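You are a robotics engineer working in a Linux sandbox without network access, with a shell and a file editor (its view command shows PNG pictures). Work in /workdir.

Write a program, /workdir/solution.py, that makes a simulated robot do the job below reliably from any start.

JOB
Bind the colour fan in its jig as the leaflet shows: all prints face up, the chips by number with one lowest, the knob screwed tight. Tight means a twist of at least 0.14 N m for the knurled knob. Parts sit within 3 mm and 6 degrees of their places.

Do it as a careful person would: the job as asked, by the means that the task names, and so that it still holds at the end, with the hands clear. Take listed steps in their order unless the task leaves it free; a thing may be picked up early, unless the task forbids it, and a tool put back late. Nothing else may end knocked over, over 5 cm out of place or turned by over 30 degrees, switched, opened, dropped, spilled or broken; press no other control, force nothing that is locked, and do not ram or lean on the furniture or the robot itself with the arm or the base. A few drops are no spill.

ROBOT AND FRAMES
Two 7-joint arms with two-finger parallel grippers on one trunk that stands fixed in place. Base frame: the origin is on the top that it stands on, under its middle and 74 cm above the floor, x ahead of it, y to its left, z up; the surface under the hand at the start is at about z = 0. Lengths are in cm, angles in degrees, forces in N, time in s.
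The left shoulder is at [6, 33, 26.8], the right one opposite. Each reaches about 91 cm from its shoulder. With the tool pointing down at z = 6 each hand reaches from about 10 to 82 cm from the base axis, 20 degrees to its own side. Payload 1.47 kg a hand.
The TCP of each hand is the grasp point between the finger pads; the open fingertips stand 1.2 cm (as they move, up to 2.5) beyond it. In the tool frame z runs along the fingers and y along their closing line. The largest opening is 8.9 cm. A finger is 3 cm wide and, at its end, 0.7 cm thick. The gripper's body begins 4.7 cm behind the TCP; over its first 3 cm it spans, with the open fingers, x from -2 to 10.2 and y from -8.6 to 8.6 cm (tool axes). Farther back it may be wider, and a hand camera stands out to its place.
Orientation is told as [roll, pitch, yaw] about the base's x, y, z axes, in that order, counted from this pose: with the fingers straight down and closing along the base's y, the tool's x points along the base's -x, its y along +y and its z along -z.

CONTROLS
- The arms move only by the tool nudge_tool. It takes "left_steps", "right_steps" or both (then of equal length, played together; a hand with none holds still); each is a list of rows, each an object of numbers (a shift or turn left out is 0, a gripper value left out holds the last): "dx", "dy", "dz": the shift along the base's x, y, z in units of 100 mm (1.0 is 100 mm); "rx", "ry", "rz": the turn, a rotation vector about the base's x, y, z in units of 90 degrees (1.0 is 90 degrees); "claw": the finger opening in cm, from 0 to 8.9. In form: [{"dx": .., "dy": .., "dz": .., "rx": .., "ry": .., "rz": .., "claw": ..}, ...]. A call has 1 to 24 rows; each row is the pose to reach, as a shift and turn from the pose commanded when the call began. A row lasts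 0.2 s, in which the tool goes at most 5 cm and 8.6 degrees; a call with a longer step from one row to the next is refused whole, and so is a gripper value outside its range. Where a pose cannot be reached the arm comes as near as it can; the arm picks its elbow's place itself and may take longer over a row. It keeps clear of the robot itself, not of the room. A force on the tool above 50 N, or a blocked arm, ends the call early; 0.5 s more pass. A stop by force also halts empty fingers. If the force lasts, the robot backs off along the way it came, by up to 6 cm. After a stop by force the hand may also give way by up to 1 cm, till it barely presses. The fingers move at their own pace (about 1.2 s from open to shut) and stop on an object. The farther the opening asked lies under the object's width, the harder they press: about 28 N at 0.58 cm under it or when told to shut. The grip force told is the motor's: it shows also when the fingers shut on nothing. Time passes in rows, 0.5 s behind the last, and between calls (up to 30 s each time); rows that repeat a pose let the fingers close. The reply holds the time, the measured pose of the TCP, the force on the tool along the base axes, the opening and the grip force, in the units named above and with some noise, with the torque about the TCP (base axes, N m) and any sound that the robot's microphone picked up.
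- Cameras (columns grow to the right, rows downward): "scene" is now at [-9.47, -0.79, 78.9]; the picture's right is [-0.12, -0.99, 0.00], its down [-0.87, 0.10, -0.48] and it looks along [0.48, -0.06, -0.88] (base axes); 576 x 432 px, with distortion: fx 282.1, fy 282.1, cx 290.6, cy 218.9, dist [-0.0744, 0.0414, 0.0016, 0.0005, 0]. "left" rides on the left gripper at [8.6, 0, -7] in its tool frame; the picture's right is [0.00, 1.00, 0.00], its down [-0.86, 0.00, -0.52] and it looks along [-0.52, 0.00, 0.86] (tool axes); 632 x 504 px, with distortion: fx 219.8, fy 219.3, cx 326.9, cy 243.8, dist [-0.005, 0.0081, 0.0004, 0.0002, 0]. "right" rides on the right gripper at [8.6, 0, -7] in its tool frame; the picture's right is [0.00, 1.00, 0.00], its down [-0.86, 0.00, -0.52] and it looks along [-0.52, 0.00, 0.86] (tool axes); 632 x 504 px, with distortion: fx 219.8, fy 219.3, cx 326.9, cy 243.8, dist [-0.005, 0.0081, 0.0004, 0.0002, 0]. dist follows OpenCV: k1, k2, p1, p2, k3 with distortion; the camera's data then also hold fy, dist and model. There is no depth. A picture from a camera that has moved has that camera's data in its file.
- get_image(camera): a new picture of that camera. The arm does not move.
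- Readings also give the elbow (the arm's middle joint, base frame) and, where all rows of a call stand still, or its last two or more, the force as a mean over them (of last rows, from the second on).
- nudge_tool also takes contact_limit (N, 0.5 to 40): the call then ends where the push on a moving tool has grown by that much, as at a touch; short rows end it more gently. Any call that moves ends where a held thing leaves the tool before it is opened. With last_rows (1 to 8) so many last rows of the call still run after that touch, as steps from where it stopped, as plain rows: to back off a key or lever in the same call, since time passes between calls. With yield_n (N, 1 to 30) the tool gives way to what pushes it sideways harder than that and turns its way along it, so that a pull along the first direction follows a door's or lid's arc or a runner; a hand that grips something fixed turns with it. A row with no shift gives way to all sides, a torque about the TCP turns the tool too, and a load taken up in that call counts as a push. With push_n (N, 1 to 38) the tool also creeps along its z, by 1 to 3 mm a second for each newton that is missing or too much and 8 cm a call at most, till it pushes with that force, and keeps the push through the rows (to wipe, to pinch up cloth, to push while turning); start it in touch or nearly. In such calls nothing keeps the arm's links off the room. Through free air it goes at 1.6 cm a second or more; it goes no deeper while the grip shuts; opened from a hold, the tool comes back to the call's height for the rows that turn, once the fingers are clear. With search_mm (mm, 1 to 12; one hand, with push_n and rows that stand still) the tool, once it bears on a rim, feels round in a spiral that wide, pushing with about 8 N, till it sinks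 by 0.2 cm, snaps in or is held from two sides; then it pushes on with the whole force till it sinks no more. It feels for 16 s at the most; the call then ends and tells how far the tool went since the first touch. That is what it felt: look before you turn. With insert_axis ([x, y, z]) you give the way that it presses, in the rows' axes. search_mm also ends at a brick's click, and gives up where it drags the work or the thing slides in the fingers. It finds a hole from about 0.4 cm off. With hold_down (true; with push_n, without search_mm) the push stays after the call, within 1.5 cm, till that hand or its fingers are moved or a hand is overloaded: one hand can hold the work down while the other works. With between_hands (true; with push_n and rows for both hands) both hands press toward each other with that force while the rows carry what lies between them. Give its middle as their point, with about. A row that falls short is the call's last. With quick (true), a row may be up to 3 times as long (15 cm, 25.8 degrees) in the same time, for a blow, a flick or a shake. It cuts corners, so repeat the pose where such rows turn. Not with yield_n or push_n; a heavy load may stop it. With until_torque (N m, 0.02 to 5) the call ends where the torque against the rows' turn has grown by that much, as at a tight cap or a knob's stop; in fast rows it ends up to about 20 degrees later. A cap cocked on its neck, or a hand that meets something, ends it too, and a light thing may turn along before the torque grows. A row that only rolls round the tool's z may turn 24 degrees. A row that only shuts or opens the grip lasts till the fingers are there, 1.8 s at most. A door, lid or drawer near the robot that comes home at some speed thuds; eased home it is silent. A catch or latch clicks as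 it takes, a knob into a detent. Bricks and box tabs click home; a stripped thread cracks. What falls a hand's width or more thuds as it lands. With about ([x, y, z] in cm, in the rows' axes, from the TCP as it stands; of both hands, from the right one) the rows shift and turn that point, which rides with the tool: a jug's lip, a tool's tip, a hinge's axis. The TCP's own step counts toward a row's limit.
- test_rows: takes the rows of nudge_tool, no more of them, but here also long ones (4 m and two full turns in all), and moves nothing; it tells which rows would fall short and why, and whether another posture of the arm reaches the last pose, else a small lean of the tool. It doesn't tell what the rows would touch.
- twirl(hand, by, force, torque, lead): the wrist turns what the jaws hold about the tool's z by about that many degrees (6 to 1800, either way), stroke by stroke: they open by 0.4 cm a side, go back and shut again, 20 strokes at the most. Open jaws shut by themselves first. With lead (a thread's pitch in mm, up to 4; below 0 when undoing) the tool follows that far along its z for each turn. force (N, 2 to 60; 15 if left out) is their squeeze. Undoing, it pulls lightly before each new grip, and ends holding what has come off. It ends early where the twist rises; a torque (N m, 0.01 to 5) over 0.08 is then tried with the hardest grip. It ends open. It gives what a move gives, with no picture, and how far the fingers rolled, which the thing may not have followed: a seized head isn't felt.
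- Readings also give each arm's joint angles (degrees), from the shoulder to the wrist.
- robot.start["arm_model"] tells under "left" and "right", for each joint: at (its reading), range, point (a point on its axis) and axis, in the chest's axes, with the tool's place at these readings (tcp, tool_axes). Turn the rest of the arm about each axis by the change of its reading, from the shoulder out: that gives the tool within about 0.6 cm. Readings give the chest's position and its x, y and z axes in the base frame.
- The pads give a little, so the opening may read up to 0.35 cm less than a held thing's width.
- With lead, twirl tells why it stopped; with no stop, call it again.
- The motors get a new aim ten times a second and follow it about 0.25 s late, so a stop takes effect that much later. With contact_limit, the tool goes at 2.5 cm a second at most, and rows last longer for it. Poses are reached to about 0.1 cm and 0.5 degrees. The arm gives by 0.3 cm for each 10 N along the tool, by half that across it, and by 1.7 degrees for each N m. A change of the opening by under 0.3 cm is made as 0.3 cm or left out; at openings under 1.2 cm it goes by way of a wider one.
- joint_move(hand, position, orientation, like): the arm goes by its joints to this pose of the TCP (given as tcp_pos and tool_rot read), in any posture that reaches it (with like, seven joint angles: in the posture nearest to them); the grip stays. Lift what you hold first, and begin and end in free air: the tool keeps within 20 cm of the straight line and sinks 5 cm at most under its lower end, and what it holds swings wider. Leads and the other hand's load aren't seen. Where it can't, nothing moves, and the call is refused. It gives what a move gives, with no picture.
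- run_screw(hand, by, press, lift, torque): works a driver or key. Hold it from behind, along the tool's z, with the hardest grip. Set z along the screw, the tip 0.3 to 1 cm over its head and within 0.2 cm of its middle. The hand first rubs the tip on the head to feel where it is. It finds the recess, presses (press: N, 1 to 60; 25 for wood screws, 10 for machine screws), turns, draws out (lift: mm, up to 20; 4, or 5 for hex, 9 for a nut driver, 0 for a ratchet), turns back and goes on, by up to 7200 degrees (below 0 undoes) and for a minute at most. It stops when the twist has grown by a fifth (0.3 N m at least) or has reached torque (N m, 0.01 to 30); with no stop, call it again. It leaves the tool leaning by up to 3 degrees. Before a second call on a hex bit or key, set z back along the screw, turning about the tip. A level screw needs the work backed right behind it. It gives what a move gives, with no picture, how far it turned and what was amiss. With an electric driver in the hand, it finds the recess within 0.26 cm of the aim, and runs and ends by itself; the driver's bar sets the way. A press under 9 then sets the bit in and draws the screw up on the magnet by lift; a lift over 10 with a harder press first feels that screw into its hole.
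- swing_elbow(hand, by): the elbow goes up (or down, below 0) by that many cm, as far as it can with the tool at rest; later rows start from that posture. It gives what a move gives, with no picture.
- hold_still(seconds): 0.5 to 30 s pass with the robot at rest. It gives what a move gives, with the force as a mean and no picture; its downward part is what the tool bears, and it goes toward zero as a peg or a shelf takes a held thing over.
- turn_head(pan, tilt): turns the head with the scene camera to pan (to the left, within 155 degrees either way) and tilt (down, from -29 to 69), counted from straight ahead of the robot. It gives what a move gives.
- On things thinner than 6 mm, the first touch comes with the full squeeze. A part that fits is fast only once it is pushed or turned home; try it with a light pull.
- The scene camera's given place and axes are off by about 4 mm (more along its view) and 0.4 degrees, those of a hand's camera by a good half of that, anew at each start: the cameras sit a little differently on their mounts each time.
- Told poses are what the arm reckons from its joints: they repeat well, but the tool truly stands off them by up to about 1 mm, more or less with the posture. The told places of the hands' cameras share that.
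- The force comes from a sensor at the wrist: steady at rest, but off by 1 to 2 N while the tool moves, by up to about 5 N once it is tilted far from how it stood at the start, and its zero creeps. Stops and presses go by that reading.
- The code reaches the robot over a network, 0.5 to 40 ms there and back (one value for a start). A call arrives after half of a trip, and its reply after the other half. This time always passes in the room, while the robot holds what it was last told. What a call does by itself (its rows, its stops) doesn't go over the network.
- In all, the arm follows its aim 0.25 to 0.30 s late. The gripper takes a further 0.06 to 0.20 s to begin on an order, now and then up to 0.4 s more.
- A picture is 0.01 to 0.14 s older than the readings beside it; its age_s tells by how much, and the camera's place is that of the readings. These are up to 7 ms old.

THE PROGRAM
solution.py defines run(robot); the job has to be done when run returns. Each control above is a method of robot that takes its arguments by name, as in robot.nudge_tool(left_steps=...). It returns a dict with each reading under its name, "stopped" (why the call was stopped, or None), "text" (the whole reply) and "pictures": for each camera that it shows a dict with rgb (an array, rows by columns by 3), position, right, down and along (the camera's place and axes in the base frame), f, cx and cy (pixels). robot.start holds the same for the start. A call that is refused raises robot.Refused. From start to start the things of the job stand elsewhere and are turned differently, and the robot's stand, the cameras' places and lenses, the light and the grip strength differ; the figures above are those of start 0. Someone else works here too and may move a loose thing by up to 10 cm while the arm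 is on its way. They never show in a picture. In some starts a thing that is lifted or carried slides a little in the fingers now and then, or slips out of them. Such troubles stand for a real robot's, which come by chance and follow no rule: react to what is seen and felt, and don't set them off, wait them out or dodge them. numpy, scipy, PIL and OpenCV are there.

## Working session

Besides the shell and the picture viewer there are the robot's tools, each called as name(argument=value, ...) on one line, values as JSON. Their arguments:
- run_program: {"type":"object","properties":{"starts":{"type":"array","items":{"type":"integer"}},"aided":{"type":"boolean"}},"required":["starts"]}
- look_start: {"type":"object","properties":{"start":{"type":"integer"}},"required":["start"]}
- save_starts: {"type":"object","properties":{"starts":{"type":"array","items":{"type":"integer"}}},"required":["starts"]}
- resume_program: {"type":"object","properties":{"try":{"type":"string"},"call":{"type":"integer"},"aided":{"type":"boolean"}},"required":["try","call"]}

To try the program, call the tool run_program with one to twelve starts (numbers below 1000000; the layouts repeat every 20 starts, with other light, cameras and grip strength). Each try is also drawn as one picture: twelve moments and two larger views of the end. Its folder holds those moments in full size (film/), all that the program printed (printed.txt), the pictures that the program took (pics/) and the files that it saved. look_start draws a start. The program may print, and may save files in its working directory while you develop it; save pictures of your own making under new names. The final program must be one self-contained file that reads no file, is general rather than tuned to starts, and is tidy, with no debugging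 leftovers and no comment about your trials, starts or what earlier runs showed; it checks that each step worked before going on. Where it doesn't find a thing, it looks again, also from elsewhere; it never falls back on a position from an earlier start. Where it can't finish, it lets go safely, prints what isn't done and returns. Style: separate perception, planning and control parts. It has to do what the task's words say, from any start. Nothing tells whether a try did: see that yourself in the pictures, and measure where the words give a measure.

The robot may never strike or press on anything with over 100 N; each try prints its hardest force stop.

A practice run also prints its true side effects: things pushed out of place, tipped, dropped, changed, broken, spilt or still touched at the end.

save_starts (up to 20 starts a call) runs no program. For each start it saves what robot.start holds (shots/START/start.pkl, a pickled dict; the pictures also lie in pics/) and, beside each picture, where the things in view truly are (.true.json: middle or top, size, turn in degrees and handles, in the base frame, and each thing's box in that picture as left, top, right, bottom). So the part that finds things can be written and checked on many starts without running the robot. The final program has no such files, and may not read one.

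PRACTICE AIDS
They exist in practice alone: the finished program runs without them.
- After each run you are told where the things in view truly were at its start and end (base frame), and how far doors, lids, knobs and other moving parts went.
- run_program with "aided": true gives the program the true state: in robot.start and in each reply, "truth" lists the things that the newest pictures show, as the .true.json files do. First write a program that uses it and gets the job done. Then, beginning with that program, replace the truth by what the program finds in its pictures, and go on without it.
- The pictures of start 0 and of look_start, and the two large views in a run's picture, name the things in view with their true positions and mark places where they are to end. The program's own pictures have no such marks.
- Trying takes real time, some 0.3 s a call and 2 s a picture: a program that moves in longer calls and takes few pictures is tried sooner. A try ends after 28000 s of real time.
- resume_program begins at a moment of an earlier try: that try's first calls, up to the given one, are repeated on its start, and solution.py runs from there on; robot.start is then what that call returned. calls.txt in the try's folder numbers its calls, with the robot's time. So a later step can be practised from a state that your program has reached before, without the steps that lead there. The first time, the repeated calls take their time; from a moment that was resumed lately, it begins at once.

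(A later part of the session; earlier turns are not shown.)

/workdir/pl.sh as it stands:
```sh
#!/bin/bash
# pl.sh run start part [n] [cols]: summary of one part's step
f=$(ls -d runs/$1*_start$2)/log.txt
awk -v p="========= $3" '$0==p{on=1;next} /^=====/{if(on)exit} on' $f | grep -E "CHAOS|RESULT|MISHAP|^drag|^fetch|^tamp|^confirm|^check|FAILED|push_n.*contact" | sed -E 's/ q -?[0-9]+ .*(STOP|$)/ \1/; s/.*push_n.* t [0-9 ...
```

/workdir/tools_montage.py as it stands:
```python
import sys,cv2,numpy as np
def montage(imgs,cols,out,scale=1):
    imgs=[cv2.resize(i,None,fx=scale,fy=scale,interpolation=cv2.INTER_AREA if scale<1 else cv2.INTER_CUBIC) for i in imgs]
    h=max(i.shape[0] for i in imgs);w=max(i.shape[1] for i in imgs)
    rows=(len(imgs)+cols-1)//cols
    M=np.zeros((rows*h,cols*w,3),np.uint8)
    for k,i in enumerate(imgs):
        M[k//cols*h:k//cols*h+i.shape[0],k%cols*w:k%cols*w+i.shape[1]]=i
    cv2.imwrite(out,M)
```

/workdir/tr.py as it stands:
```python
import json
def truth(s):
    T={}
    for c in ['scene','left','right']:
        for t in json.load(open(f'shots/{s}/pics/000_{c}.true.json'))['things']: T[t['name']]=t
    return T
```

run_program(starts=[40,41,42,43,44,45,46,47,48,49,50,51])

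```text
start 40: the program ran to its end; ended at 711 s after 366 calls; force stops 0; side effects: none; picture: runs/034_start40/film.png
truly, at the start (base frame, cm): binding post middle [40.9, -38.5, 3.9], turned -88.0 degrees; back cover middle [40.2, 28.4, 2.2], turned -87.0 degrees; red chip middle [28.7, -25.8, 2.1], turned -88.0 degrees; orange chip middle [26.7, 14.5, 2.1], turned -87.0 degrees; yellow chip middle [42.9, -25.2, 2.1], turned -88.0 degrees; green chip middle [41.3, 8.7, 2.1], turned -87.0 degrees; teal chip middle [26.0, 27.7, 2.1], turned -87.0 degrees; blue chip middle [29.2, -39.0, 2.1], turned -88.0 degrees; purple chip middle [40.5, 21.8, 2.1], turned -87.0 degrees; pink chip middle [28.4, -19.2, 2.1], turned -88.0 degrees; brown chip middle [27.1, 7.9, 2.1], turned -87.0 degrees; grey chip middle [42.6, -18.6, 2.1], turned -88.0 degrees; silver chip middle [26.4, 21.1, 2.1], turned -87.0 degrees; white chip middle [40.9, 15.3, 2.1], turned -87.0 degrees; title cover middle [29.0, -32.4, 2.2], turned -88.0 degrees; nylon washer middle [40.2, -32.1, 2.1], turned -88.0 degrees
truly, at the end (base frame, cm): binding post middle [26.7, -6.0, 4.2], turned -91.0 degrees; back cover middle [30.7, -5.9, 2.1], turned -90.0 degrees; red chip middle [30.7, -5.9, 2.4], turned -90.0 degrees; orange chip middle [30.7, -6.0, 2.6], turned -90.0 degrees; yellow chip middle [30.7, -6.0, 2.9], turned -90.0 degrees; green chip middle [30.7, -6.0, 3.1], turned -90.0 degrees; teal chip middle [30.7, -6.0, 3.4], turned -90.0 degrees; blue chip middle [30.7, -6.0, 3.6], turned -89.0 degrees; purple chip middle [30.7, -6.0, 3.8], turned -90.0 degrees; pink chip middle [30.7, -6.0, 4.1], turned -90.0 degrees; brown chip middle [30.7, -6.0, 4.3],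 turned -90.0 degrees; grey chip middle [30.7, -6.0, 4.6], turned -90.0 degrees; silver chip middle [30.7, -6.0, 4.8], turned -90.0 degrees; white chip middle [30.7, -6.0, 5.1], turned -90.0 degrees; title cover middle [30.7, -6.0, 5.3], turned -89.0 degrees; nylon washer middle [26.7, -6.1, 5.7], turned -87.0 degrees
The fan is bound and the knob is tight.
cpu 55 calls 366 looks 77

start 41: the program ran to its end; ended at 801 s after 441 calls; force stops 0; side effects: none; picture: runs/034_start41/film.png
truly, at the start (base frame, cm): binding post middle [36.2, -28.5, 3.9], turned -90.0 degrees; back cover middle [38.2, 40.8, 2.2], turned -92.0 degrees; red chip middle [24.4, -15.4, 2.1], turned -90.0 degrees; orange chip middle [23.4, 28.2, 2.1], turned -92.0 degrees; yellow chip middle [38.6, -15.3, 2.1], turned -90.0 degrees; green chip middle [37.4, 21.0, 2.1], turned -92.0 degrees; teal chip middle [24.0, 41.4, 2.1], turned -92.0 degrees; blue chip middle [24.5, -28.6, 2.1], turned -90.0 degrees; purple chip middle [37.9, 34.2, 2.1], turned -92.0 degrees; pink chip middle [24.4, -8.8, 2.1], turned -90.0 degrees; brown chip middle [23.2, 21.6, 2.1], turned -92.0 degrees; grey chip middle [38.6, -8.7, 2.1], turned -90.0 degrees; silver chip middle [23.7, 34.8, 2.1], turned -92.0 degrees; white chip middle [37.6, 27.6, 2.1], turned -92.0 degrees; title cover middle [24.5, -22.0, 2.2], turned -90.0 degrees; nylon washer middle [35.7, -22.1, 2.1], turned -90.0 degrees
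truly, at the end (base frame, cm): binding post middle [21.7, 4.0, 4.2], turned -93.0 degrees; back cover middle [25.7, 4.0, 2.1], turned -90.0 degrees; red chip middle [25.8, 4.0, 2.4], turned -90.0 degrees; orange chip middle [25.8, 4.0, 2.6], turned -90.0 degrees; yellow chip middle [25.8, 4.0, 2.9], turned -90.0 degrees; green chip middle [25.8, 4.0, 3.1], turned -90.0 degrees; teal chip middle [25.7, 4.0, 3.4], turned -89.0 degrees; blue chip middle [25.7, 4.0, 3.6], turned -89.0 degrees; purple chip middle [25.7, 4.0, 3.8], turned -90.0 degrees; pink chip middle [25.7, 4.0, 4.1], turned -91.0 degrees; brown chip middle [25.7, 4.0, 4.3], turned -91.0 degrees; grey chip middle [25.7, 4.0, 4.6], turned -90.0 degrees; silver chip middle [25.7, 4.0, 4.8], turned -90.0 degrees; white chip middle [25.7, 4.0, 5.1], turned -90.0 degrees; title cover middle [25.7, 4.0, 5.3], turned -90.0 degrees; nylon washer middle [21.7, 4.0, 5.7], turned -89.0 degrees
The fan is bound and the knob is tight.
cpu 47 calls 441 looks 93

start 42: the program ran to its end; ended at 765 s after 416 calls; force stops 0; side effects: none; picture: runs/034_start42/film.png
truly, at the start (base frame, cm): binding post middle [30.7, -38.7, 3.9], turned -37.0 degrees; back cover middle [34.5, 28.5, 2.2], turned -93.0 degrees; red chip middle [23.7, -27.3, 2.1], turned -97.0 degrees; orange chip middle [19.7, 16.1, 2.1], turned -93.0 degrees; yellow chip middle [37.8, -29.0, 2.1], turned -97.0 degrees; green chip middle [33.5, 8.8, 2.1], turned -93.0 degrees; teal chip middle [20.4, 29.3, 2.1], turned -93.0 degrees; blue chip middle [22.1, -40.4, 2.1], turned -97.0 degrees; purple chip middle [34.2, 22.0, 2.1], turned -93.0 degrees; pink chip middle [24.5, -20.7, 2.1], turned -97.0 degrees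; brown chip middle [19.4, 9.5, 2.1], turned -93.0 degrees; grey chip middle [38.6, -22.4, 2.1], turned -97.0 degrees; silver chip middle [20.0, 22.7, 2.1], turned -93.0 degrees; white chip middle [33.9, 15.4, 2.1], turned -93.0 degrees; title cover middle [22.9, -33.9, 2.2], turned -97.0 degrees; nylon washer middle [34.0, -35.4, 2.1], turned -97.0 degrees
truly, at the end (base frame, cm): binding post middle [21.7, -6.0, 4.2], turned -2.0 degrees; back cover middle [25.7, -5.9, 2.1], turned -90.0 degrees; red chip middle [25.7, -5.9, 2.4], turned -90.0 degrees; orange chip middle [25.7, -5.9, 2.6], turned -90.0 degrees; yellow chip middle [25.7, -6.0, 2.9], turned -90.0 degrees; green chip middle [25.7, -6.0, 3.1], turned -90.0 degrees; teal chip middle [25.7, -6.0, 3.4], turned -90.0 degrees; blue chip middle [25.6, -5.9, 3.6], turned -90.0 degrees; purple chip middle [25.6, -6.0, 3.8], turned -90.0 degrees; pink chip middle [25.7, -6.0, 4.1], turned -90.0 degrees; brown chip middle [25.6, -5.9, 4.3], turned -90.0 degrees; grey chip middle [25.7, -6.0, 4.6], turned -90.0 degrees; silver chip middle [25.7, -6.0, 4.8], turned -90.0 degrees; white chip middle [25.7, -5.9, 5.1], turned -90.0 degrees; title cover middle [25.7, -5.9, 5.3], turned -90.0 degrees; nylon washer middle [21.7, -6.0, 5.7], turned -96.0 degrees
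The fan is bound and the knob is tight.
cpu 58 calls 416 looks 90

start 43: the program ran to its end; ended at 1293 s after 587 calls; force stops 0; side effects: none; picture: runs/034_start43/film.png
truly, at the start (base frame, cm): binding post middle [41.0, -28.4, 3.9], turned -90.0 degrees; back cover middle [38.6, 37.5, 2.2], turned -86.0 degrees; red chip middle [29.3, -15.2, 2.1], turned -90.0 degrees; orange chip middle [25.3, 23.4, 2.1], turned -86.0 degrees; yellow chip middle [43.5, -15.2, 2.1], turned -90.0 degrees; green chip middle [39.9, 17.7, 2.1], turned -86.0 degrees; teal chip middle [24.5, 36.6, 2.1], turned -86.0 degrees; blue chip middle [29.3, -28.4, 2.1], turned -90.0 degrees; purple chip middle [39.1, 30.9, 2.1], turned -86.0 degrees; pink chip middle [29.3, -8.6, 2.1], turned -90.0 degrees; brown chip middle [25.8, 16.8, 2.1], turned -86.0 degrees; grey chip middle [43.5, -8.6, 2.1], turned -90.0 degrees; silver chip middle [24.9, 30.0, 2.1], turned -86.0 degrees; white chip middle [39.5, 24.3, 2.1], turned -86.0 degrees; title cover middle [29.3, -21.8, 2.2], turned -90.0 degrees; nylon washer middle [40.5, -22.0, 2.1], turned -90.0 degrees
truly, at the end (base frame, cm): binding post middle [26.5, 1.8, 2.9], turned -117.0 degrees; back cover middle [30.7, 3.1, 2.8], turned -83.0 degrees; red chip middle [30.6, 2.9, 3.1], turned -77.0 degrees; orange chip middle [30.6, 2.8, 3.3], turned -71.0 degrees; yellow chip middle [30.7, -3.8, 1.3], turned 152.0 degrees; green chip middle [39.9, 17.7, 2.1], turned -86.0 degrees; teal chip middle [24.5, 36.6, 2.1], turned -86.0 degrees; blue chip middle [29.3, -28.4, 2.1], turned -90.0 degrees; purple chip middle [39.1, 30.9, 2.1], turned -86.0 degrees; pink chip middle [29.8, -9.6, 2.1], turned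 -88.0 degrees; brown chip middle [25.8, 16.8, 2.1], turned -86.0 degrees; grey chip middle [43.5, -8.6, 2.1], turned -90.0 degrees; silver chip middle [24.9, 30.0, 2.1], turned -86.0 degrees; white chip middle [39.5, 24.3, 2.1], turned -86.0 degrees; title cover middle [29.3, -21.8, 2.2], turned -90.0 degrees; nylon washer middle [40.5, -22.0, 2.1], turned -90.0 degrees
chip 3: it slipped out of the fingers
chip 3: the fingers did not get hold of it
chip 3: the fingers did not get hold of it
chip 3: the fingers did not get hold of it
chip 3: the fingers did not get hold of it
chip 3: the fingers did not get hold of it
chip 3: the fingers did not get hold of it
chip 3: the fingers did not get hold of it
chip 3: the fingers did not get hold of it
chip 3: the fingers did not get hold of it
chip 3: the fingers did not get hold of it
chip 3: the fingers did not get hold of it
chip 3: the fingers did not get hold of it
Stopped: the chip 3 could not be put in place. Not done: chip 3, chip 4, chip 5, chip 6, chip 7, chip 8, chip 9, chip 10, chip 11, chip 12, title cover, washer, knob.
cpu 247 calls 587 looks 164

start 44: the program ran to its end; ended at 693 s after 357 calls; force stops 0; side effects: none; picture: runs/034_start44/film.png
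truly, at the start (base frame, cm): binding post middle [37.4, -31.4, 3.9], turned 83.0 degrees; back cover middle [36.6, 27.5, 2.2], turned -90.0 degrees; red chip middle [29.5, -25.3, 2.1], turned -90.0 degrees; orange chip middle [22.4, 14.2, 2.1], turned -90.0 degrees; yellow chip middle [43.7, -25.3, 2.1], turned -90.0 degrees; green chip middle [36.7, 7.7, 2.1], turned -90.0 degrees; teal chip middle [22.4, 27.4, 2.1], turned -90.0 degrees; blue chip middle [29.5, -38.5, 2.1], turned -90.0 degrees; purple chip middle [36.6, 20.9, 2.1], turned -90.0 degrees; pink chip middle [29.5, -18.7, 2.1], turned -90.0 degrees; brown chip middle [22.5, 7.6, 2.1], turned -90.0 degrees; grey chip middle [43.7, -18.7, 2.1], turned -90.0 degrees; silver chip middle [22.4, 20.8, 2.1], turned -90.0 degrees; white chip middle [36.6, 14.3, 2.1], turned -90.0 degrees; title cover middle [29.5, -31.9, 2.2], turned -90.0 degrees; nylon washer middle [40.7, -32.1, 2.1], turned -90.0 degrees
truly, at the end (base frame, cm): binding post middle [26.7, -6.0, 4.2], turned 86.0 degrees; back cover middle [30.7, -6.0, 2.1], turned -90.0 degrees; red chip middle [30.7, -6.0, 2.4], turned -90.0 degrees; orange chip middle [30.7, -6.0, 2.6], turned -90.0 degrees; yellow chip middle [30.7, -6.0, 2.9], turned -91.0 degrees; green chip middle [30.7, -6.0, 3.1], turned -90.0 degrees; teal chip middle [30.7, -6.0, 3.4], turned -90.0 degrees; blue chip middle [30.7, -6.0, 3.6], turned -90.0 degrees; purple chip middle [30.7, -6.0, 3.8], turned -90.0 degrees; pink chip middle [30.7, -6.0, 4.1], turned -90.0 degrees; brown chip middle [30.7, -5.9, 4.3], turned -90.0 degrees; grey chip middle [30.7, -6.0, 4.6], turned -90.0 degrees; silver chip middle [30.7, -6.0, 4.8], turned -90.0 degrees; white chip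 middle [30.7, -6.0, 5.1], turned -90.0 degrees; title cover middle [30.7, -6.0, 5.3], turned -90.0 degrees; nylon washer middle [26.7, -6.0, 5.7], turned -90.0 degrees
The fan is bound and the knob is tight.
cpu 37 calls 357 looks 74

start 45: the program ran to its end; ended at 684 s after 358 calls; force stops 0; side effects: none; picture: runs/034_start45/film.png
truly, at the start (base frame, cm): binding post middle [41.0, -33.4, 3.9], turned -90.0 degrees; back cover middle [37.8, 34.5, 2.2], turned -81.0 degrees; red chip middle [29.3, -20.2, 2.1], turned -90.0 degrees; orange chip middle [25.8, 19.2, 2.1], turned -81.0 degrees; yellow chip middle [43.5, -20.2, 2.1], turned -90.0 degrees; green chip middle [40.9, 14.9, 2.1], turned -81.0 degrees; teal chip middle [23.7, 32.3, 2.1], turned -81.0 degrees; blue chip middle [29.3, -33.4, 2.1], turned -90.0 degrees; purple chip middle [38.8, 28.0, 2.1], turned -81.0 degrees; pink chip middle [29.3, -13.6, 2.1], turned -90.0 degrees; brown chip middle [26.8, 12.7, 2.1], turned -81.0 degrees; grey chip middle [43.5, -13.6, 2.1], turned -90.0 degrees; silver chip middle [24.8, 25.8, 2.1], turned -81.0 degrees; white chip middle [39.8, 21.5, 2.1], turned -81.0 degrees; title cover middle [29.3, -26.8, 2.2], turned -90.0 degrees; nylon washer middle [40.5, -27.0, 2.1], turned -90.0 degrees
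truly, at the end (base frame, cm): binding post middle [26.7, -1.0, 4.2], turned -93.0 degrees; back cover middle [30.6, -1.0, 2.1], turned -90.0 degrees; red chip middle [30.7, -1.0, 2.4], turned -90.0 degrees; orange chip middle [30.7, -1.0, 2.6], turned -90.0 degrees; yellow chip middle [30.7, -1.0, 2.9], turned -90.0 degrees; green chip middle [30.7, -0.9, 3.1], turned -90.0 degrees; teal chip middle [30.7, -1.0, 3.4], turned -90.0 degrees; blue chip middle [30.7, -1.0, 3.6], turned -91.0 degrees; purple chip middle [30.7, -1.0, 3.8], turned -90.0 degrees; pink chip middle [30.7, -1.0, 4.1], turned -90.0 degrees; brown chip middle [30.7, -1.1, 4.3], turned -90.0 degrees; grey chip middle [30.7, -1.0, 4.6], turned -90.0 degrees; silver chip middle [30.7, -1.0, 4.8], turned -90.0 degrees; white chip middle [30.7, -1.0, 5.1], turned -90.0 degrees; title cover middle [30.7, -1.0, 5.3], turned -90.0 degrees; nylon washer middle [26.7, -1.0, 5.7], turned -87.0 degrees
The fan is bound and the knob is tight.
cpu 40 calls 358 looks 74

start 46: the program ran to its end; ended at 736 s after 382 calls; force stops 0; side effects: none; picture: runs/034_start46/film.png
truly, at the start (base frame, cm): binding post middle [32.2, -30.6, 3.9], turned 23.0 degrees; back cover middle [36.4, 34.4, 2.2], turned -91.0 degrees; red chip middle [22.8, -21.1, 2.1], turned -83.0 degrees; orange chip middle [21.9, 21.6, 2.1], turned -91.0 degrees; yellow chip middle [36.9, -19.4, 2.1], turned -83.0 degrees; green chip middle [35.9, 14.6, 2.1], turned -91.0 degrees; teal chip middle [22.2, 34.8, 2.1], turned -91.0 degrees; blue chip middle [24.4, -34.2, 2.1], turned -83.0 degrees; purple chip middle [36.3, 27.8, 2.1], turned -91.0 degrees; pink chip middle [22.0, -14.6, 2.1], turned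 -83.0 degrees; brown chip middle [21.7, 15.0, 2.1], turned -91.0 degrees; grey chip middle [36.1, -12.9, 2.1], turned -83.0 degrees; silver chip middle [22.1, 28.2, 2.1], turned -91.0 degrees; white chip middle [36.1, 21.2, 2.1], turned -91.0 degrees; title cover middle [23.6, -27.7, 2.2], turned -83.0 degrees; nylon washer middle [34.7, -26.5, 2.1], turned -83.0 degrees
truly, at the end (base frame, cm): binding post middle [21.7, -1.0, 4.2], turned -2.0 degrees; back cover middle [25.7, -1.0, 2.1], turned -90.0 degrees; red chip middle [25.8, -1.0, 2.4], turned -90.0 degrees; orange chip middle [25.7, -1.0, 2.6], turned -90.0 degrees; yellow chip middle [25.7, -1.0, 2.9], turned -90.0 degrees; green chip middle [25.8, -1.0, 3.1], turned -90.0 degrees; teal chip middle [25.8, -1.0, 3.4], turned -90.0 degrees; blue chip middle [25.8, -1.0, 3.6], turned -90.0 degrees; purple chip middle [25.7, -1.0, 3.8], turned -90.0 degrees; pink chip middle [25.7, -1.0, 4.1], turned -90.0 degrees; brown chip middle [25.7, -1.0, 4.3], turned -90.0 degrees; grey chip middle [25.7, -1.1, 4.6], turned -90.0 degrees; silver chip middle [25.7, -1.0, 4.8], turned -90.0 degrees; white chip middle [25.7, -1.0, 5.1], turned -90.0 degrees; title cover middle [25.7, -1.0, 5.3], turned -90.0 degrees; nylon washer middle [21.7, -1.0, 5.7], turned -82.0 degrees
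The fan is bound and the knob is tight.
cpu 42 calls 382 looks 78

start 47: the program ran to its end; ended at 839 s after 438 calls; force stops 0; side effects: none; picture: runs/034_start47/film.png
truly, at the start (base frame, cm): binding post middle [28.9, -24.6, 3.9], turned -107.0 degrees; back cover middle [41.0, 38.6, 2.2], turned -82.0 degrees; red chip middle [23.4, -14.6, 2.1], turned -103.0 degrees; orange chip middle [28.7, 23.6, 2.1], turned -82.0 degrees; yellow chip middle [37.2, -17.7, 2.1], turned -103.0 degrees; green chip middle [43.6, 19.0, 2.1], turned -82.0 degrees; teal chip middle [26.9, 36.7, 2.1], turned -82.0 degrees; blue chip middle [20.5, -27.5, 2.1], turned -103.0 degrees; purple chip middle [41.9, 32.0, 2.1], turned -82.0 degrees; pink chip middle [24.8, -8.2, 2.1], turned -103.0 degrees; brown chip middle [29.5, 17.1, 2.1], turned -82.0 degrees; grey chip middle [38.7, -11.2, 2.1], turned -103.0 degrees; silver chip middle [27.8, 30.2, 2.1], turned -82.0 degrees; white chip middle [42.7, 25.5, 2.1], turned -82.0 degrees; title cover middle [21.9, -21.0, 2.2], turned -103.0 degrees; nylon washer middle [32.8, -23.7, 2.1], turned -103.0 degrees
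truly, at the end (base frame, cm): binding post middle [26.7, 4.0, 4.2], turned -92.0 degrees; back cover middle [30.7, 4.1, 2.1], turned -90.0 degrees; red chip middle [30.7, 4.0, 2.4], turned -90.0 degrees; orange chip middle [30.7, 4.0, 2.6], turned -90.0 degrees; yellow chip middle [30.7, 4.0, 2.9], turned -90.0 degrees; green chip middle [30.7, 4.0, 3.1], turned -90.0 degrees; teal chip middle [30.7, 4.0, 3.4], turned -90.0 degrees; blue chip middle [30.7, 4.0, 3.6], turned -90.0 degrees; purple chip middle [30.7, 4.0, 3.8], turned -90.0 degrees; pink chip middle [30.7, 4.0, 4.1], turned -90.0 degrees; brown chip middle [30.7, 4.0, 4.3], turned -90.0 degrees; grey chip middle [30.7, 4.0, 4.6], turned -90.0 degrees; silver chip middle [30.7, 4.0, 4.8], turned -90.0 degrees; white chip middle [30.7, 4.0, 5.1], turned -89.0 degrees; title cover middle [30.7, 4.0, 5.3], turned -89.0 degrees; nylon washer middle [26.7, 4.0, 5.7], turned -105.0 degrees
chip 8: it slipped out of the fingers
chip 8: it slipped out of the fingers
The fan is bound and the knob is tight.
cpu 59 calls 438 looks 92

start 48: the program ran to its end; ended at 739 s after 380 calls; force stops 0; side effects: none; picture: runs/034_start48/film.png
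truly, at the start (base frame, cm): binding post middle [34.9, -34.0, 3.9], turned -94.0 degrees; back cover middle [36.4, 32.3, 2.2], turned -83.0 degrees; red chip middle [24.1, -20.1, 2.1], turned -94.0 degrees; orange chip middle [23.8, 17.5, 2.1], turned -83.0 degrees; yellow chip middle [38.3, -21.0, 2.1], turned -94.0 degrees; green chip middle [38.7, 12.7, 2.1], turned -83.0 degrees; teal chip middle [22.2, 30.6, 2.1], turned -83.0 degrees; blue chip middle [23.3, -33.3, 2.1], turned -94.0 degrees; purple chip middle [37.1, 25.8, 2.1], turned -83.0 degrees; pink chip middle [24.5, -13.5, 2.1], turned -94.0 degrees; brown chip middle [24.6, 11.0, 2.1], turned -83.0 degrees; grey chip middle [38.7, -14.4, 2.1], turned -94.0 degrees; silver chip middle [23.0, 24.1, 2.1], turned -83.0 degrees; white chip middle [37.9, 19.2, 2.1], turned -83.0 degrees; title cover middle [23.7, -26.7, 2.2], turned -94.0 degrees; nylon washer middle [34.9, -27.6, 2.1], turned -94.0 degrees
truly, at the end (base frame, cm): binding post middle [21.7, -1.0, 4.2], turned -92.0 degrees; back cover middle [25.8, -1.0, 2.1], turned -90.0 degrees; red chip middle [25.8, -1.0, 2.4], turned -90.0 degrees; orange chip middle [25.7, -1.0, 2.6], turned -90.0 degrees; yellow chip middle [25.7, -0.9, 2.9], turned -90.0 degrees; green chip middle [25.7, -1.0, 3.1], turned -90.0 degrees; teal chip middle [25.7, -1.0, 3.4], turned -90.0 degrees; blue chip middle [25.7, -1.0, 3.6], turned -90.0 degrees; purple chip middle [25.7, -1.0, 3.8], turned -90.0 degrees; pink chip middle [25.7, -1.0, 4.1], turned -90.0 degrees; brown chip middle [25.7, -1.0, 4.3], turned -90.0 degrees; grey chip middle [25.7, -0.9, 4.6], turned -90.0 degrees; silver chip middle [25.7, -1.0, 4.8], turned -90.0 degrees; white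 chip middle [25.7, -1.0, 5.1], turned -90.0 degrees; title cover middle [25.7, -0.9, 5.3], turned -90.0 degrees; nylon washer middle [21.7, -1.0, 5.7], turned -93.0 degrees
back cover: it slipped out of the fingers
chip 3: it slipped out of the fingers
The fan is bound and the knob is tight.
cpu 46 calls 380 looks 82

start 49: the program ran to its end; ended at 723 s after 384 calls; force stops 0; side effects: none; picture: runs/034_start49/film.png
truly, at the start (base frame, cm): binding post middle [35.8, -37.7, 3.9], turned -60.0 degrees; back cover middle [41.2, 29.1, 2.2], turned -89.0 degrees; red chip middle [23.4, -30.4, 2.1], turned -71.0 degrees; orange chip middle [27.1, 15.7, 2.1], turned -89.0 degrees; yellow chip middle [36.7, -25.7, 2.1], turned -71.0 degrees; green chip middle [41.4, 9.3, 2.1], turned -89.0 degrees; teal chip middle [27.0, 28.9, 2.1], turned -89.0 degrees; blue chip middle [27.8, -42.8, 2.1], turned -71.0 degrees; purple chip middle [41.2, 22.5, 2.1], turned -89.0 degrees; pink chip middle [21.2, -24.2, 2.1], turned -71.0 degrees; brown chip middle [27.2, 9.1, 2.1], turned -89.0 degrees; grey chip middle [34.5, -19.4, 2.1], turned -71.0 degrees; silver chip middle [27.0, 22.3, 2.1], turned -89.0 degrees; white chip middle [41.3, 15.9, 2.1], turned -89.0 degrees; title cover middle [25.6, -36.6, 2.2], turned -71.0 degrees; nylon washer middle [36.2, -33.1, 2.1], turned -71.0 degrees
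truly, at the end (base frame, cm): binding post middle [26.7, -6.0, 4.2], turned -92.0 degrees; back cover middle [30.6, -6.0, 2.1], turned -90.0 degrees; red chip middle [30.7, -6.0, 2.4], turned -90.0 degrees; orange chip middle [30.7, -6.0, 2.6], turned -90.0 degrees; yellow chip middle [30.7, -5.9, 2.9], turned -90.0 degrees; green chip middle [30.7, -6.0, 3.1], turned -90.0 degrees; teal chip middle [30.7, -6.0, 3.4], turned -90.0 degrees; blue chip middle [30.7, -6.0, 3.6], turned -90.0 degrees; purple chip middle [30.7, -6.0, 3.8], turned -90.0 degrees; pink chip middle [30.7, -5.9, 4.1], turned -90.0 degrees; brown chip middle [30.7, -6.0, 4.3], turned -90.0 degrees; grey chip middle [30.7, -6.0, 4.6], turned -90.0 degrees; silver chip middle [30.7, -6.0, 4.8], turned -90.0 degrees; white chip middle [30.7, -6.0, 5.1], turned -90.0 degrees; title cover middle [30.7, -6.0, 5.3], turned -90.0 degrees; nylon washer middle [26.7, -6.0, 5.7], turned -74.0 degrees
The fan is bound and the knob is tight.
cpu 40 calls 384 looks 79

start 50: the program ran to its end; ended at 841 s after 487 calls; force stops 0; side effects: none; picture: runs/034_start50/film.png
truly, at the start (base frame, cm): binding post middle [31.0, -34.0, 3.9], turned 145.0 degrees; back cover middle [35.8, 34.0, 2.2], turned -93.0 degrees; red chip middle [21.7, -20.6, 2.1], turned -87.0 degrees; orange chip middle [20.8, 21.6, 2.1], turned -93.0 degrees; yellow chip middle [35.9, -19.9, 2.1], turned -87.0 degrees; green chip middle [34.6, 14.2, 2.1], turned -93.0 degrees; teal chip middle [21.6, 34.8, 2.1], turned -93.0 degrees; blue chip middle [22.4, -33.8, 2.1], turned -87.0 degrees; purple chip middle [35.4, 27.4, 2.1], turned -93.0 degrees; pink chip middle [21.4, -14.0, 2.1], turned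 -87.0 degrees; brown chip middle [20.4, 15.0, 2.1], turned -93.0 degrees; grey chip middle [35.5, -13.3, 2.1], turned -87.0 degrees; silver chip middle [21.2, 28.2, 2.1], turned -93.0 degrees; white chip middle [35.0, 20.8, 2.1], turned -93.0 degrees; title cover middle [22.1, -27.2, 2.2], turned -87.0 degrees; nylon washer middle [33.3, -26.8, 2.1], turned -87.0 degrees
truly, at the end (base frame, cm): binding post middle [21.7, -1.0, 4.2], turned -92.0 degrees; back cover middle [25.7, -1.0, 2.1], turned -90.0 degrees; red chip middle [25.8, -1.0, 2.4], turned -90.0 degrees; orange chip middle [25.7, -1.0, 2.6], turned -90.0 degrees; yellow chip middle [25.7, -1.0, 2.9], turned -91.0 degrees; green chip middle [25.7, -1.0, 3.1], turned -91.0 degrees; teal chip middle [25.7, -1.0, 3.4], turned -90.0 degrees; blue chip middle [25.7, -1.0, 3.6], turned -91.0 degrees; purple chip middle [25.7, -1.0, 3.8], turned -90.0 degrees; pink chip middle [25.7, -1.0, 4.1], turned -90.0 degrees; brown chip middle [25.7, -1.0, 4.3], turned -90.0 degrees; grey chip middle [25.7, -1.0, 4.6], turned -90.0 degrees; silver chip middle [25.7, -1.0, 4.8], turned -90.0 degrees; white chip middle [25.7, -1.0, 5.1], turned -90.0 degrees; title cover middle [25.7, -1.0, 5.3], turned -90.0 degrees; nylon washer middle [21.7, -1.0, 5.7], turned -89.0 degrees
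post: it does not go down in its place
The fan is bound and the knob is tight.
cpu 42 calls 487 looks 99

start 51: the program ran to its end; ended at 739 s after 380 calls; force stops 0; side effects: none; picture: runs/034_start51/film.png
truly, at the start (base frame, cm): binding post middle [41.1, -29.0, 3.9], turned -88.0 degrees; back cover middle [39.3, 36.9, 2.2], turned -88.0 degrees; red chip middle [28.9, -16.2, 2.1], turned -88.0 degrees; orange chip middle [25.6, 23.1, 2.1], turned -88.0 degrees; yellow chip middle [43.1, -15.7, 2.1], turned -88.0 degrees; green chip middle [40.1, 17.1, 2.1], turned -88.0 degrees; teal chip middle [25.1, 36.3, 2.1], turned -88.0 degrees; blue chip middle [29.4, -29.4, 2.1], turned -88.0 degrees; purple chip middle [39.6, 30.3, 2.1], turned -88.0 degrees; pink chip middle [28.7, -9.6, 2.1], turned -88.0 degrees; brown chip middle [25.9, 16.5, 2.1], turned -88.0 degrees; grey chip middle [42.9, -9.1, 2.1], turned -88.0 degrees; silver chip middle [25.4, 29.7, 2.1], turned -88.0 degrees; white chip middle [39.8, 23.7, 2.1], turned -88.0 degrees; title cover middle [29.1, -22.8, 2.2], turned -88.0 degrees; nylon washer middle [40.3, -22.6, 2.1], turned -88.0 degrees
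truly, at the end (base frame, cm): binding post middle [26.7, 4.0, 4.2], turned -92.0 degrees; back cover middle [30.7, 4.0, 2.1], turned -90.0 degrees; red chip middle [30.7, 3.9, 2.4], turned -90.0 degrees; orange chip middle [30.6, 4.0, 2.6], turned -90.0 degrees; yellow chip middle [30.7, 4.0, 2.9], turned -90.0 degrees; green chip middle [30.7, 4.0, 3.1], turned -90.0 degrees; teal chip middle [30.7, 4.0, 3.4], turned -90.0 degrees; blue chip middle [30.7, 4.0, 3.6], turned -90.0 degrees; purple chip middle [30.7, 4.0, 3.8], turned -90.0 degrees; pink chip middle [30.7, 3.9, 4.1], turned -90.0 degrees; brown chip middle [30.7, 4.0, 4.3], turned -90.0 degrees; grey chip middle [30.7, 4.0, 4.6], turned -90.0 degrees; silver chip middle [30.7, 4.0, 4.8], turned -90.0 degrees; white chip middle [30.7, 4.0, 5.1], turned -90.0 degrees; title cover middle [30.7, 4.0, 5.3], turned -90.0 degrees; nylon washer middle [26.7, 4.0, 5.7], turned -89.0 degrees
The fan is bound and the knob is tight.
cpu 67 calls 380 looks 84
```

```bash
cd /workdir
./pl.sh 034 43 "chip 3" 70 140
```

```text
fetch right take (44.15 -15.10 4.15 | 180 0 -0.3) leave (31.17 4.05 5.53 | 180 0 -0.3)
confirm (43.50 -15.14 2.24 | 0 0 -0.3) 0.96
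MISHAP it slipped out of the fingers
drag right (30.59 4.33 5.57 | 180 0 101.9) [[0.05, -4.62], [12.09, 0.12], [-0.01, 1.5]]
   end 30.65 -0.26 7.86  F -0.5 -0.1 -0.2
   end 36.71 -0.22 4.29  F -0.4 -0.1 -0.4
   end 42.68 -0.22 2.44  F -2.6 0.2 3.3
   end 42.75 1.23 2.44  F -0.8 -2.4 3.4
fetch right take (30.28 -1.86 4.50 | -157.4 -29.4 45.4) leave (30.63 2.27 5.64 | 180 -20.0 90.6)
confirm (30.36 -0.35 2.69 | -160.1 -10.7 53.0) 0.87
MISHAP the fingers did not get hold of it
drag right (30.81 -2.88 3.74 | 180 0 130.1) [[0.0, 0], [11.88, 0.12], [-0.04, 3.74]]
   end 36.81 -2.83 3.72  F -0.1 -0.1 0.6
   end 42.64 -2.68 2.44  F -4.3 0.4 5.1
   end 42.7 0.99 2.46  F -0.4 -3.6 5.2
fetch left take (29.46 -5.31 3.92 | -171.6 -16.3 38.9) leave (30.64 1.27 5.64 | 180 -20.0 90.6)
confirm (31.19 -3.21 1.61 | -171.8 3.3 42.7) 0.97
MISHAP the fingers did not get hold of it
fetch left take (29.45 -5.36 3.91 | -171.3 -16.6 38.8) leave (30.64 1.27 5.64 | 180 -20.0 90.6)
confirm (31.20 -3.21 1.62 | -171.6 3.0 42.6) 1.0
MISHAP the fingers did not get hold of it
drag right (31.09 -3.05 3.77 | 180 0 131.8) [[0.0, 0], [11.59, 0.11]]
   end 36.98 -2.91 3.72  F -1.0 -0.6 1.2
   end 42.73 -2.94 2.43  F -3.4 -0.6 5.5
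fetch right take (29.19 -6.05 3.85 | -173.3 3.0 43.3) leave (30.56 8.72 5.28 | 180 0 -89.4)
confirm (31.51 -3.51 1.54 | -173.3 3.0 43.3) 0.85
MISHAP the fingers did not get hold of it
drag right (31.33 -3.28 3.74 | 180 0 133.3) [[-6.0, -0.06]]
   end 25.28 -3.33 2.99  F -0.3 0 -0.4
fetch right take (28.93 -5.82 3.35 | 180 0 53.2) leave (30.56 8.72 5.28 | 180 0 -89.4)
confirm (31.05 -2.97 1.20 | 180 0 53.4) 0.82
MISHAP the fingers did not get hold of it
drag right (31.11 -2.92 3.94 | 180 0 143.2) [[-2.41, 1.78]]
   end 28.89 -1.1 3.8  F 1.4 -0.6 3.1
fetch right take (28.93 -5.83 3.35 | 180 0 53.9) leave (30.56 8.72 5.28 | 180 0 -89.4)
confirm (30.96 -2.94 1.20 | 180 0 54.0) 0.82
MISHAP the fingers did not get hold of it
drag right (31.04 -2.90 3.94 | 180 0 143.8) [[0.01, -0.97]]
   end 31.14 -3.62 3.83  F -0.6 1.3 4.4
fetch right take (33.21 -0.92 3.35 | 180 0 54.0) leave (30.56 8.72 5.28 | 180 0 90.6)
confirm (30.95 -3.88 1.20 | 180 0 54.1) 0.79
MISHAP the fingers did not get hold of it
drag right (31.09 -3.84 3.94 | 180 0 144.0) [[0.0, 0], [11.8, 0.12]]
   end 36.9 -3.72 3.63  F -5.0 -0.9 7.7
   end 38.64 -3.8 3.63  F -0.1 -0.8 0.6
fetch right take (29.51 -6.33 3.35 | 180 0 49.8) leave (30.56 8.72 5.28 | 180 0 -89.4)
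confirm (31.91 -3.45 1.20 | 180 0 50.0) 0.8
MISHAP the fingers did not get hold of it
drag right (31.85 -3.57 3.94 | 180 0 139.8) [[0.0, 0], [11.03, 0.11]]
   end 37.37 -3.45 3.43  F -2.0 -0.9 4.0
   end 39.49 -3.41 2.45  F -0.2 -0.2 -0.3
fetch right take (29.52 -6.32 3.35 | 180 0 49.6) leave (30.56 8.72 5.28 | 180 0 -89.4)
confirm (31.84 -3.59 1.20 | 180 0 50.0) 0.83
MISHAP the fingers did not get hold of it
drag right (31.85 -3.60 3.94 | 180 0 139.8) [[-6.0, -0.06]]
   end 25.83 -3.61 3.61  F -1.0 0 2.0
fetch right take (28.87 -6.03 3.35 | 180 0 60.6) leave (30.56 8.72 5.28 | 180 0 -89.4)
confirm (30.59 -2.92 1.20 | 180 0 60.8) 0.85
MISHAP the fingers did not get hold of it
drag right (30.66 -2.89 3.94 | 180 0 150.4) [[-2.62, 1.46]]
   end 28.2 -1.37 3.8  F 1.4 -1.0 3.1
fetch right take (28.88 -6.05 3.35 | -180 0 -119.3) leave (30.56 8.72 5.28 | 180 0 90.6)
confirm (30.71 -2.86 1.20 | 180 0 60.9) 0.79
MISHAP the fingers did not get hold of it
drag right (30.64 -2.88 3.94 | 180 0 150.7) [[0.01, -0.99]]
   end 30.72 -3.66 3.86  F -0.7 1.0 3.7
fetch right take (30.69 -3.67 3.35 | 180 0 60.4) leave (43.31 4.25 2.50 | 180 0 90.6)
confirm (30.62 -3.88 1.20 | 180 0 61.1) 0.72
MISHAP the fingers did not get hold of it
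```

```bash
cd /workdir; wc -l src/*.py; grep -n '^inspect' runs/034_start43/log.txt | head -20; cat dev.py | head -60
```

```text
   84 src/00_head.py
  100 src/10_geometry.py
  329 src/20_view.py
  417 src/30_parts.py
  110 src/35_knob.py
   81 src/50_arm.py
  339 src/55_plan.py
  147 src/70_hand.py
  424 src/80_job.py
 2031 total
64:inspect post (41.08 -28.47 1.20 | 0.0 0.0 0.4) -> (40.99 -28.33 1.22 | 0.2 0.0 89.7) 0.79
184:inspect chip 3 (30.67 4.05 3.02 | 0.0 0.0 -0.3) -> (30.72 3.74 4.61 | 70.5 0.1 11.9) 0.86
205:inspect chip 3 (40.44 1.26 4.61 | 70.5 0.1 11.9) -> (30.27 -0.27 2.50 | -158.1 -8.4 54.9) 0.87
212:inspect chip 3 (30.27 -0.27 2.50 | -158.1 -8.4 54.9) -> (30.41 -0.43 2.65 | -160.1 -10.7 53.1) 0.9
230:inspect chip 3 (30.41 -0.43 2.65 | -160.1 -10.7 53.1) -> (31.00 -3.11 1.55 | -175.1 4.2 40.1) 0.93
250:inspect chip 3 (40.51 -0.01 1.55 | -175.1 4.2 40.1) -> (40.04 -0.61 1.41 | 3.3 -2.1 38.1) 0.0
257:inspect chip 3 (31.00 -3.11 1.55 | -175.1 4.2 40.1) -> (31.29 -3.27 1.59 | -171.9 3.5 41.8) 0.96
277:inspect chip 3 (31.29 -3.27 1.59 | -171.9 3.5 41.8) -> (31.28 -3.30 1.60 | -171.6 3.1 41.7) 0.88
297:inspect chip 3 (31.28 -3.30 1.60 | -171.6 3.1 41.7) -> (31.29 -3.27 1.59 | -171.9 3.2 41.8) 0.94
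316:inspect chip 3 (40.60 -3.19 1.59 | -171.9 3.2 41.8) -> (31.46 -3.38 1.49 | -173.9 3.9 43.7) 0.87
323:inspect chip 3 (31.46 -3.38 1.49 | -173.9 3.9 43.7) -> (31.55 -3.48 1.53 | -173.3 3.0 43.3) 0.88
341:inspect chip 3 (31.55 -3.48 1.53 | -173.3 3.0 43.3) -> (31.53 -3.50 1.51 | -173.7 3.2 43.3) 0.79
359:inspect chip 3 (26.70 -3.54 1.51 | -173.7 3.2 43.3) -> (31.13 -2.94 1.16 | -179.7 1.0 53.5) 0.95
366:inspect chip 3 (31.13 -2.95 1.20 | 180.0 0.0 53.5) -> (31.09 -2.92 1.14 | 179.5 1.0 53.4) 0.9
384:inspect chip 3 (31.09 -2.94 1.20 | 180.0 0.0 53.2) -> (31.11 -2.91 1.14 | 179.6 1.0 53.4) 0.91
402:inspect chip 3 (29.33 -1.46 1.20 | 180.0 0.0 53.2) -> (31.06 -2.90 1.15 | 179.5 1.0 54.0) 0.92
420:inspect chip 3 (31.05 -2.92 1.20 | 180.0 0.0 53.9) -> (31.05 -2.88 1.17 | 179.8 1.0 54.0) 0.89
438:inspect chip 3 (31.12 -3.48 1.20 | 180.0 0.0 53.8) -> (31.11 -3.80 1.17 | 178.9 1.1 54.1) 0.77
456:inspect chip 3 (31.09 -3.83 1.20 | 180.0 0.0 54.0) -> (31.12 -3.79 1.16 | 179.1 1.3 54.1) 0.66
475:inspect chip 3 (37.13 -3.81 1.20 | 180.0 0.0 54.0) -> (31.81 -3.53 1.19 | 178.0 1.2 50.1) 0.8
import glob,pickle,json,sys,time,os
exec(''.join(open(f).read() for f in sorted(glob.glob('/workdir/src/*.py'))))
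from tools_montage import montage
from tr import truth
np.set_printoptions(precision=2,suppress=True,linewidth=160)
def _tool(d,h): return frame(d[h+'_tcp_pos'],Rotation.from_euler('xyz',d[h+'_tool_rot'],degrees=True).as_matrix()@TOOL_DOWN)
_c, _s = np.cos(np.radians(31.13)), np.sin(np.radians(31.13))
CAM0 = np.array([[0, -_c, -_s, 8.57], [1, 0, 0, 0], [0, -_s, _c, -7.06], [0, 0, 0, 1]])
def exv(run,n,mount=None,gap=8.89):
    d=pickle.load(open(f'runs/{run}/ex_{n}.pkl','rb')); h,p=list(d['pictures'].items())[0]
    v=View(p,mount)
    if 'last' in d: return v.ride_on(_tool(d['last'],h),d['last'][h+'_finger_gap'],7)
    return v.ride_on(v.told@inverse(CAM0),gap,8)
def stv(s,h):
    d=pickle.load(open(f'shots/{s}/start.pkl','rb')); v=View(d['pictures'][h])
    return v if h=='scene' else v.ride_on(_tool(d,h),8.89,8)
def rv(run,n,mount=None):
    run=f'runs/{run}' if os.path.isdir(f'runs/{run}') else glob.glob(f'runs/{run}*')[0]
    d=pickle.load(open(f'{run}/v{n:03d}.pkl','rb')); v=View.__new__(View); v.__dict__.update(d)
    v.rgb=cv2.imdecode(d['png'],1); v.pixels=v.rgb.astype(np.float32); v.free=np.ones(v.rgb.shape[:2],np.uint8)
    v.findings={}; v.brightness=float(np.median(v.pixels[:300:4, ::4]))
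    if mount is not None: v.pose=v.told@mount
    return v.ride_on(v.tool,d['opening'])
def P(pose):
    return '(%.2f %.2f %.2f | %s)'%(*pose[:3,3],' '.join('%.1f'%a for a in Rotation.from_matrix(pose[:3,:3]).as_euler('xyz',degrees=True)))
def draw(view,pix=(),sc=1,crop=None,mask=False,at=None):
    im=view.rgb[...,::-1].copy()
    if mask: im[view.free==0,2]=200
    o=np.zeros(2)
    if crop is not None:
        crop=np.array(crop)
        c=(np.vstack(pix).mean(0) if at is None else np.array(at)).round().astype(int); o=np.maximum(c-crop,0); im=im[o[1]:o[1]+2*crop[1],o[0]:o[0]+2*crop[0]]
        if im.size==0: im=np.zeros((2*crop[1],2*crop[0],3),np.uint8)
    im=cv2.resize(im,None,fx=sc,fy=sc,interpolation=cv2.INTER_CUBIC)
    for k,Q in enumerate(pix):
        for p in Q:
            q=((p-o+0.5)*sc-0.5).round().astype(int)
            if 0<=q[0]<im.shape[1] and 0<=q[1]<im.shape[0]: cv2.circle(im,tuple(map(int,q)),1 if sc>1.5 else 0,[(0,255,0),(255,0,255),(0,255,255),(255,255,0)][k%4],-1)
    return im
def label(im,t): cv2.putText(im,str(t),(3,14),0,0.5,(0,0,0),3); cv2.putText(im,str(t),(3,14),0,0.5,(0,255,255),1); return im
def grid(view,pose,x0,x1,y0,y1,ppc,step=0.5,gamma=1):
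    xs=np.arange(x1,x0,-1/ppc);ys=np.arange(y1,y0,-1/ppc)
    im=view.flatten(pose,xs,ys)[0][...,::-1]; im=(255*(im/255)**gamma).astype(np.uint8).copy()
    for x in np.arange(np.ceil(x0/step)*step,x1,step):
        r=int(round((x1-x)*ppc)); cv2.line(im,(0,r),(10,r),(0,255,0),1); cv2.putText(im,f'{x:g}',(12,r+4),0,0.35,(0,255,0),1)
    for y in np.arange(np.ceil(y0/step)*step,y1,step):
        r=int(round((y1-y)*ppc)); cv2.line(im,(r,0),(r,10),(0,255,0),1); cv2.putText(im,f'{y:g}',(r-10,22),0,0.35,(0,255,0),1)
    return im

COL='red orange yellow green teal blue purple pink brown grey silver white'.split()
TN=['back cover']+[c+' chip' for c in COL]+['title cover']
```

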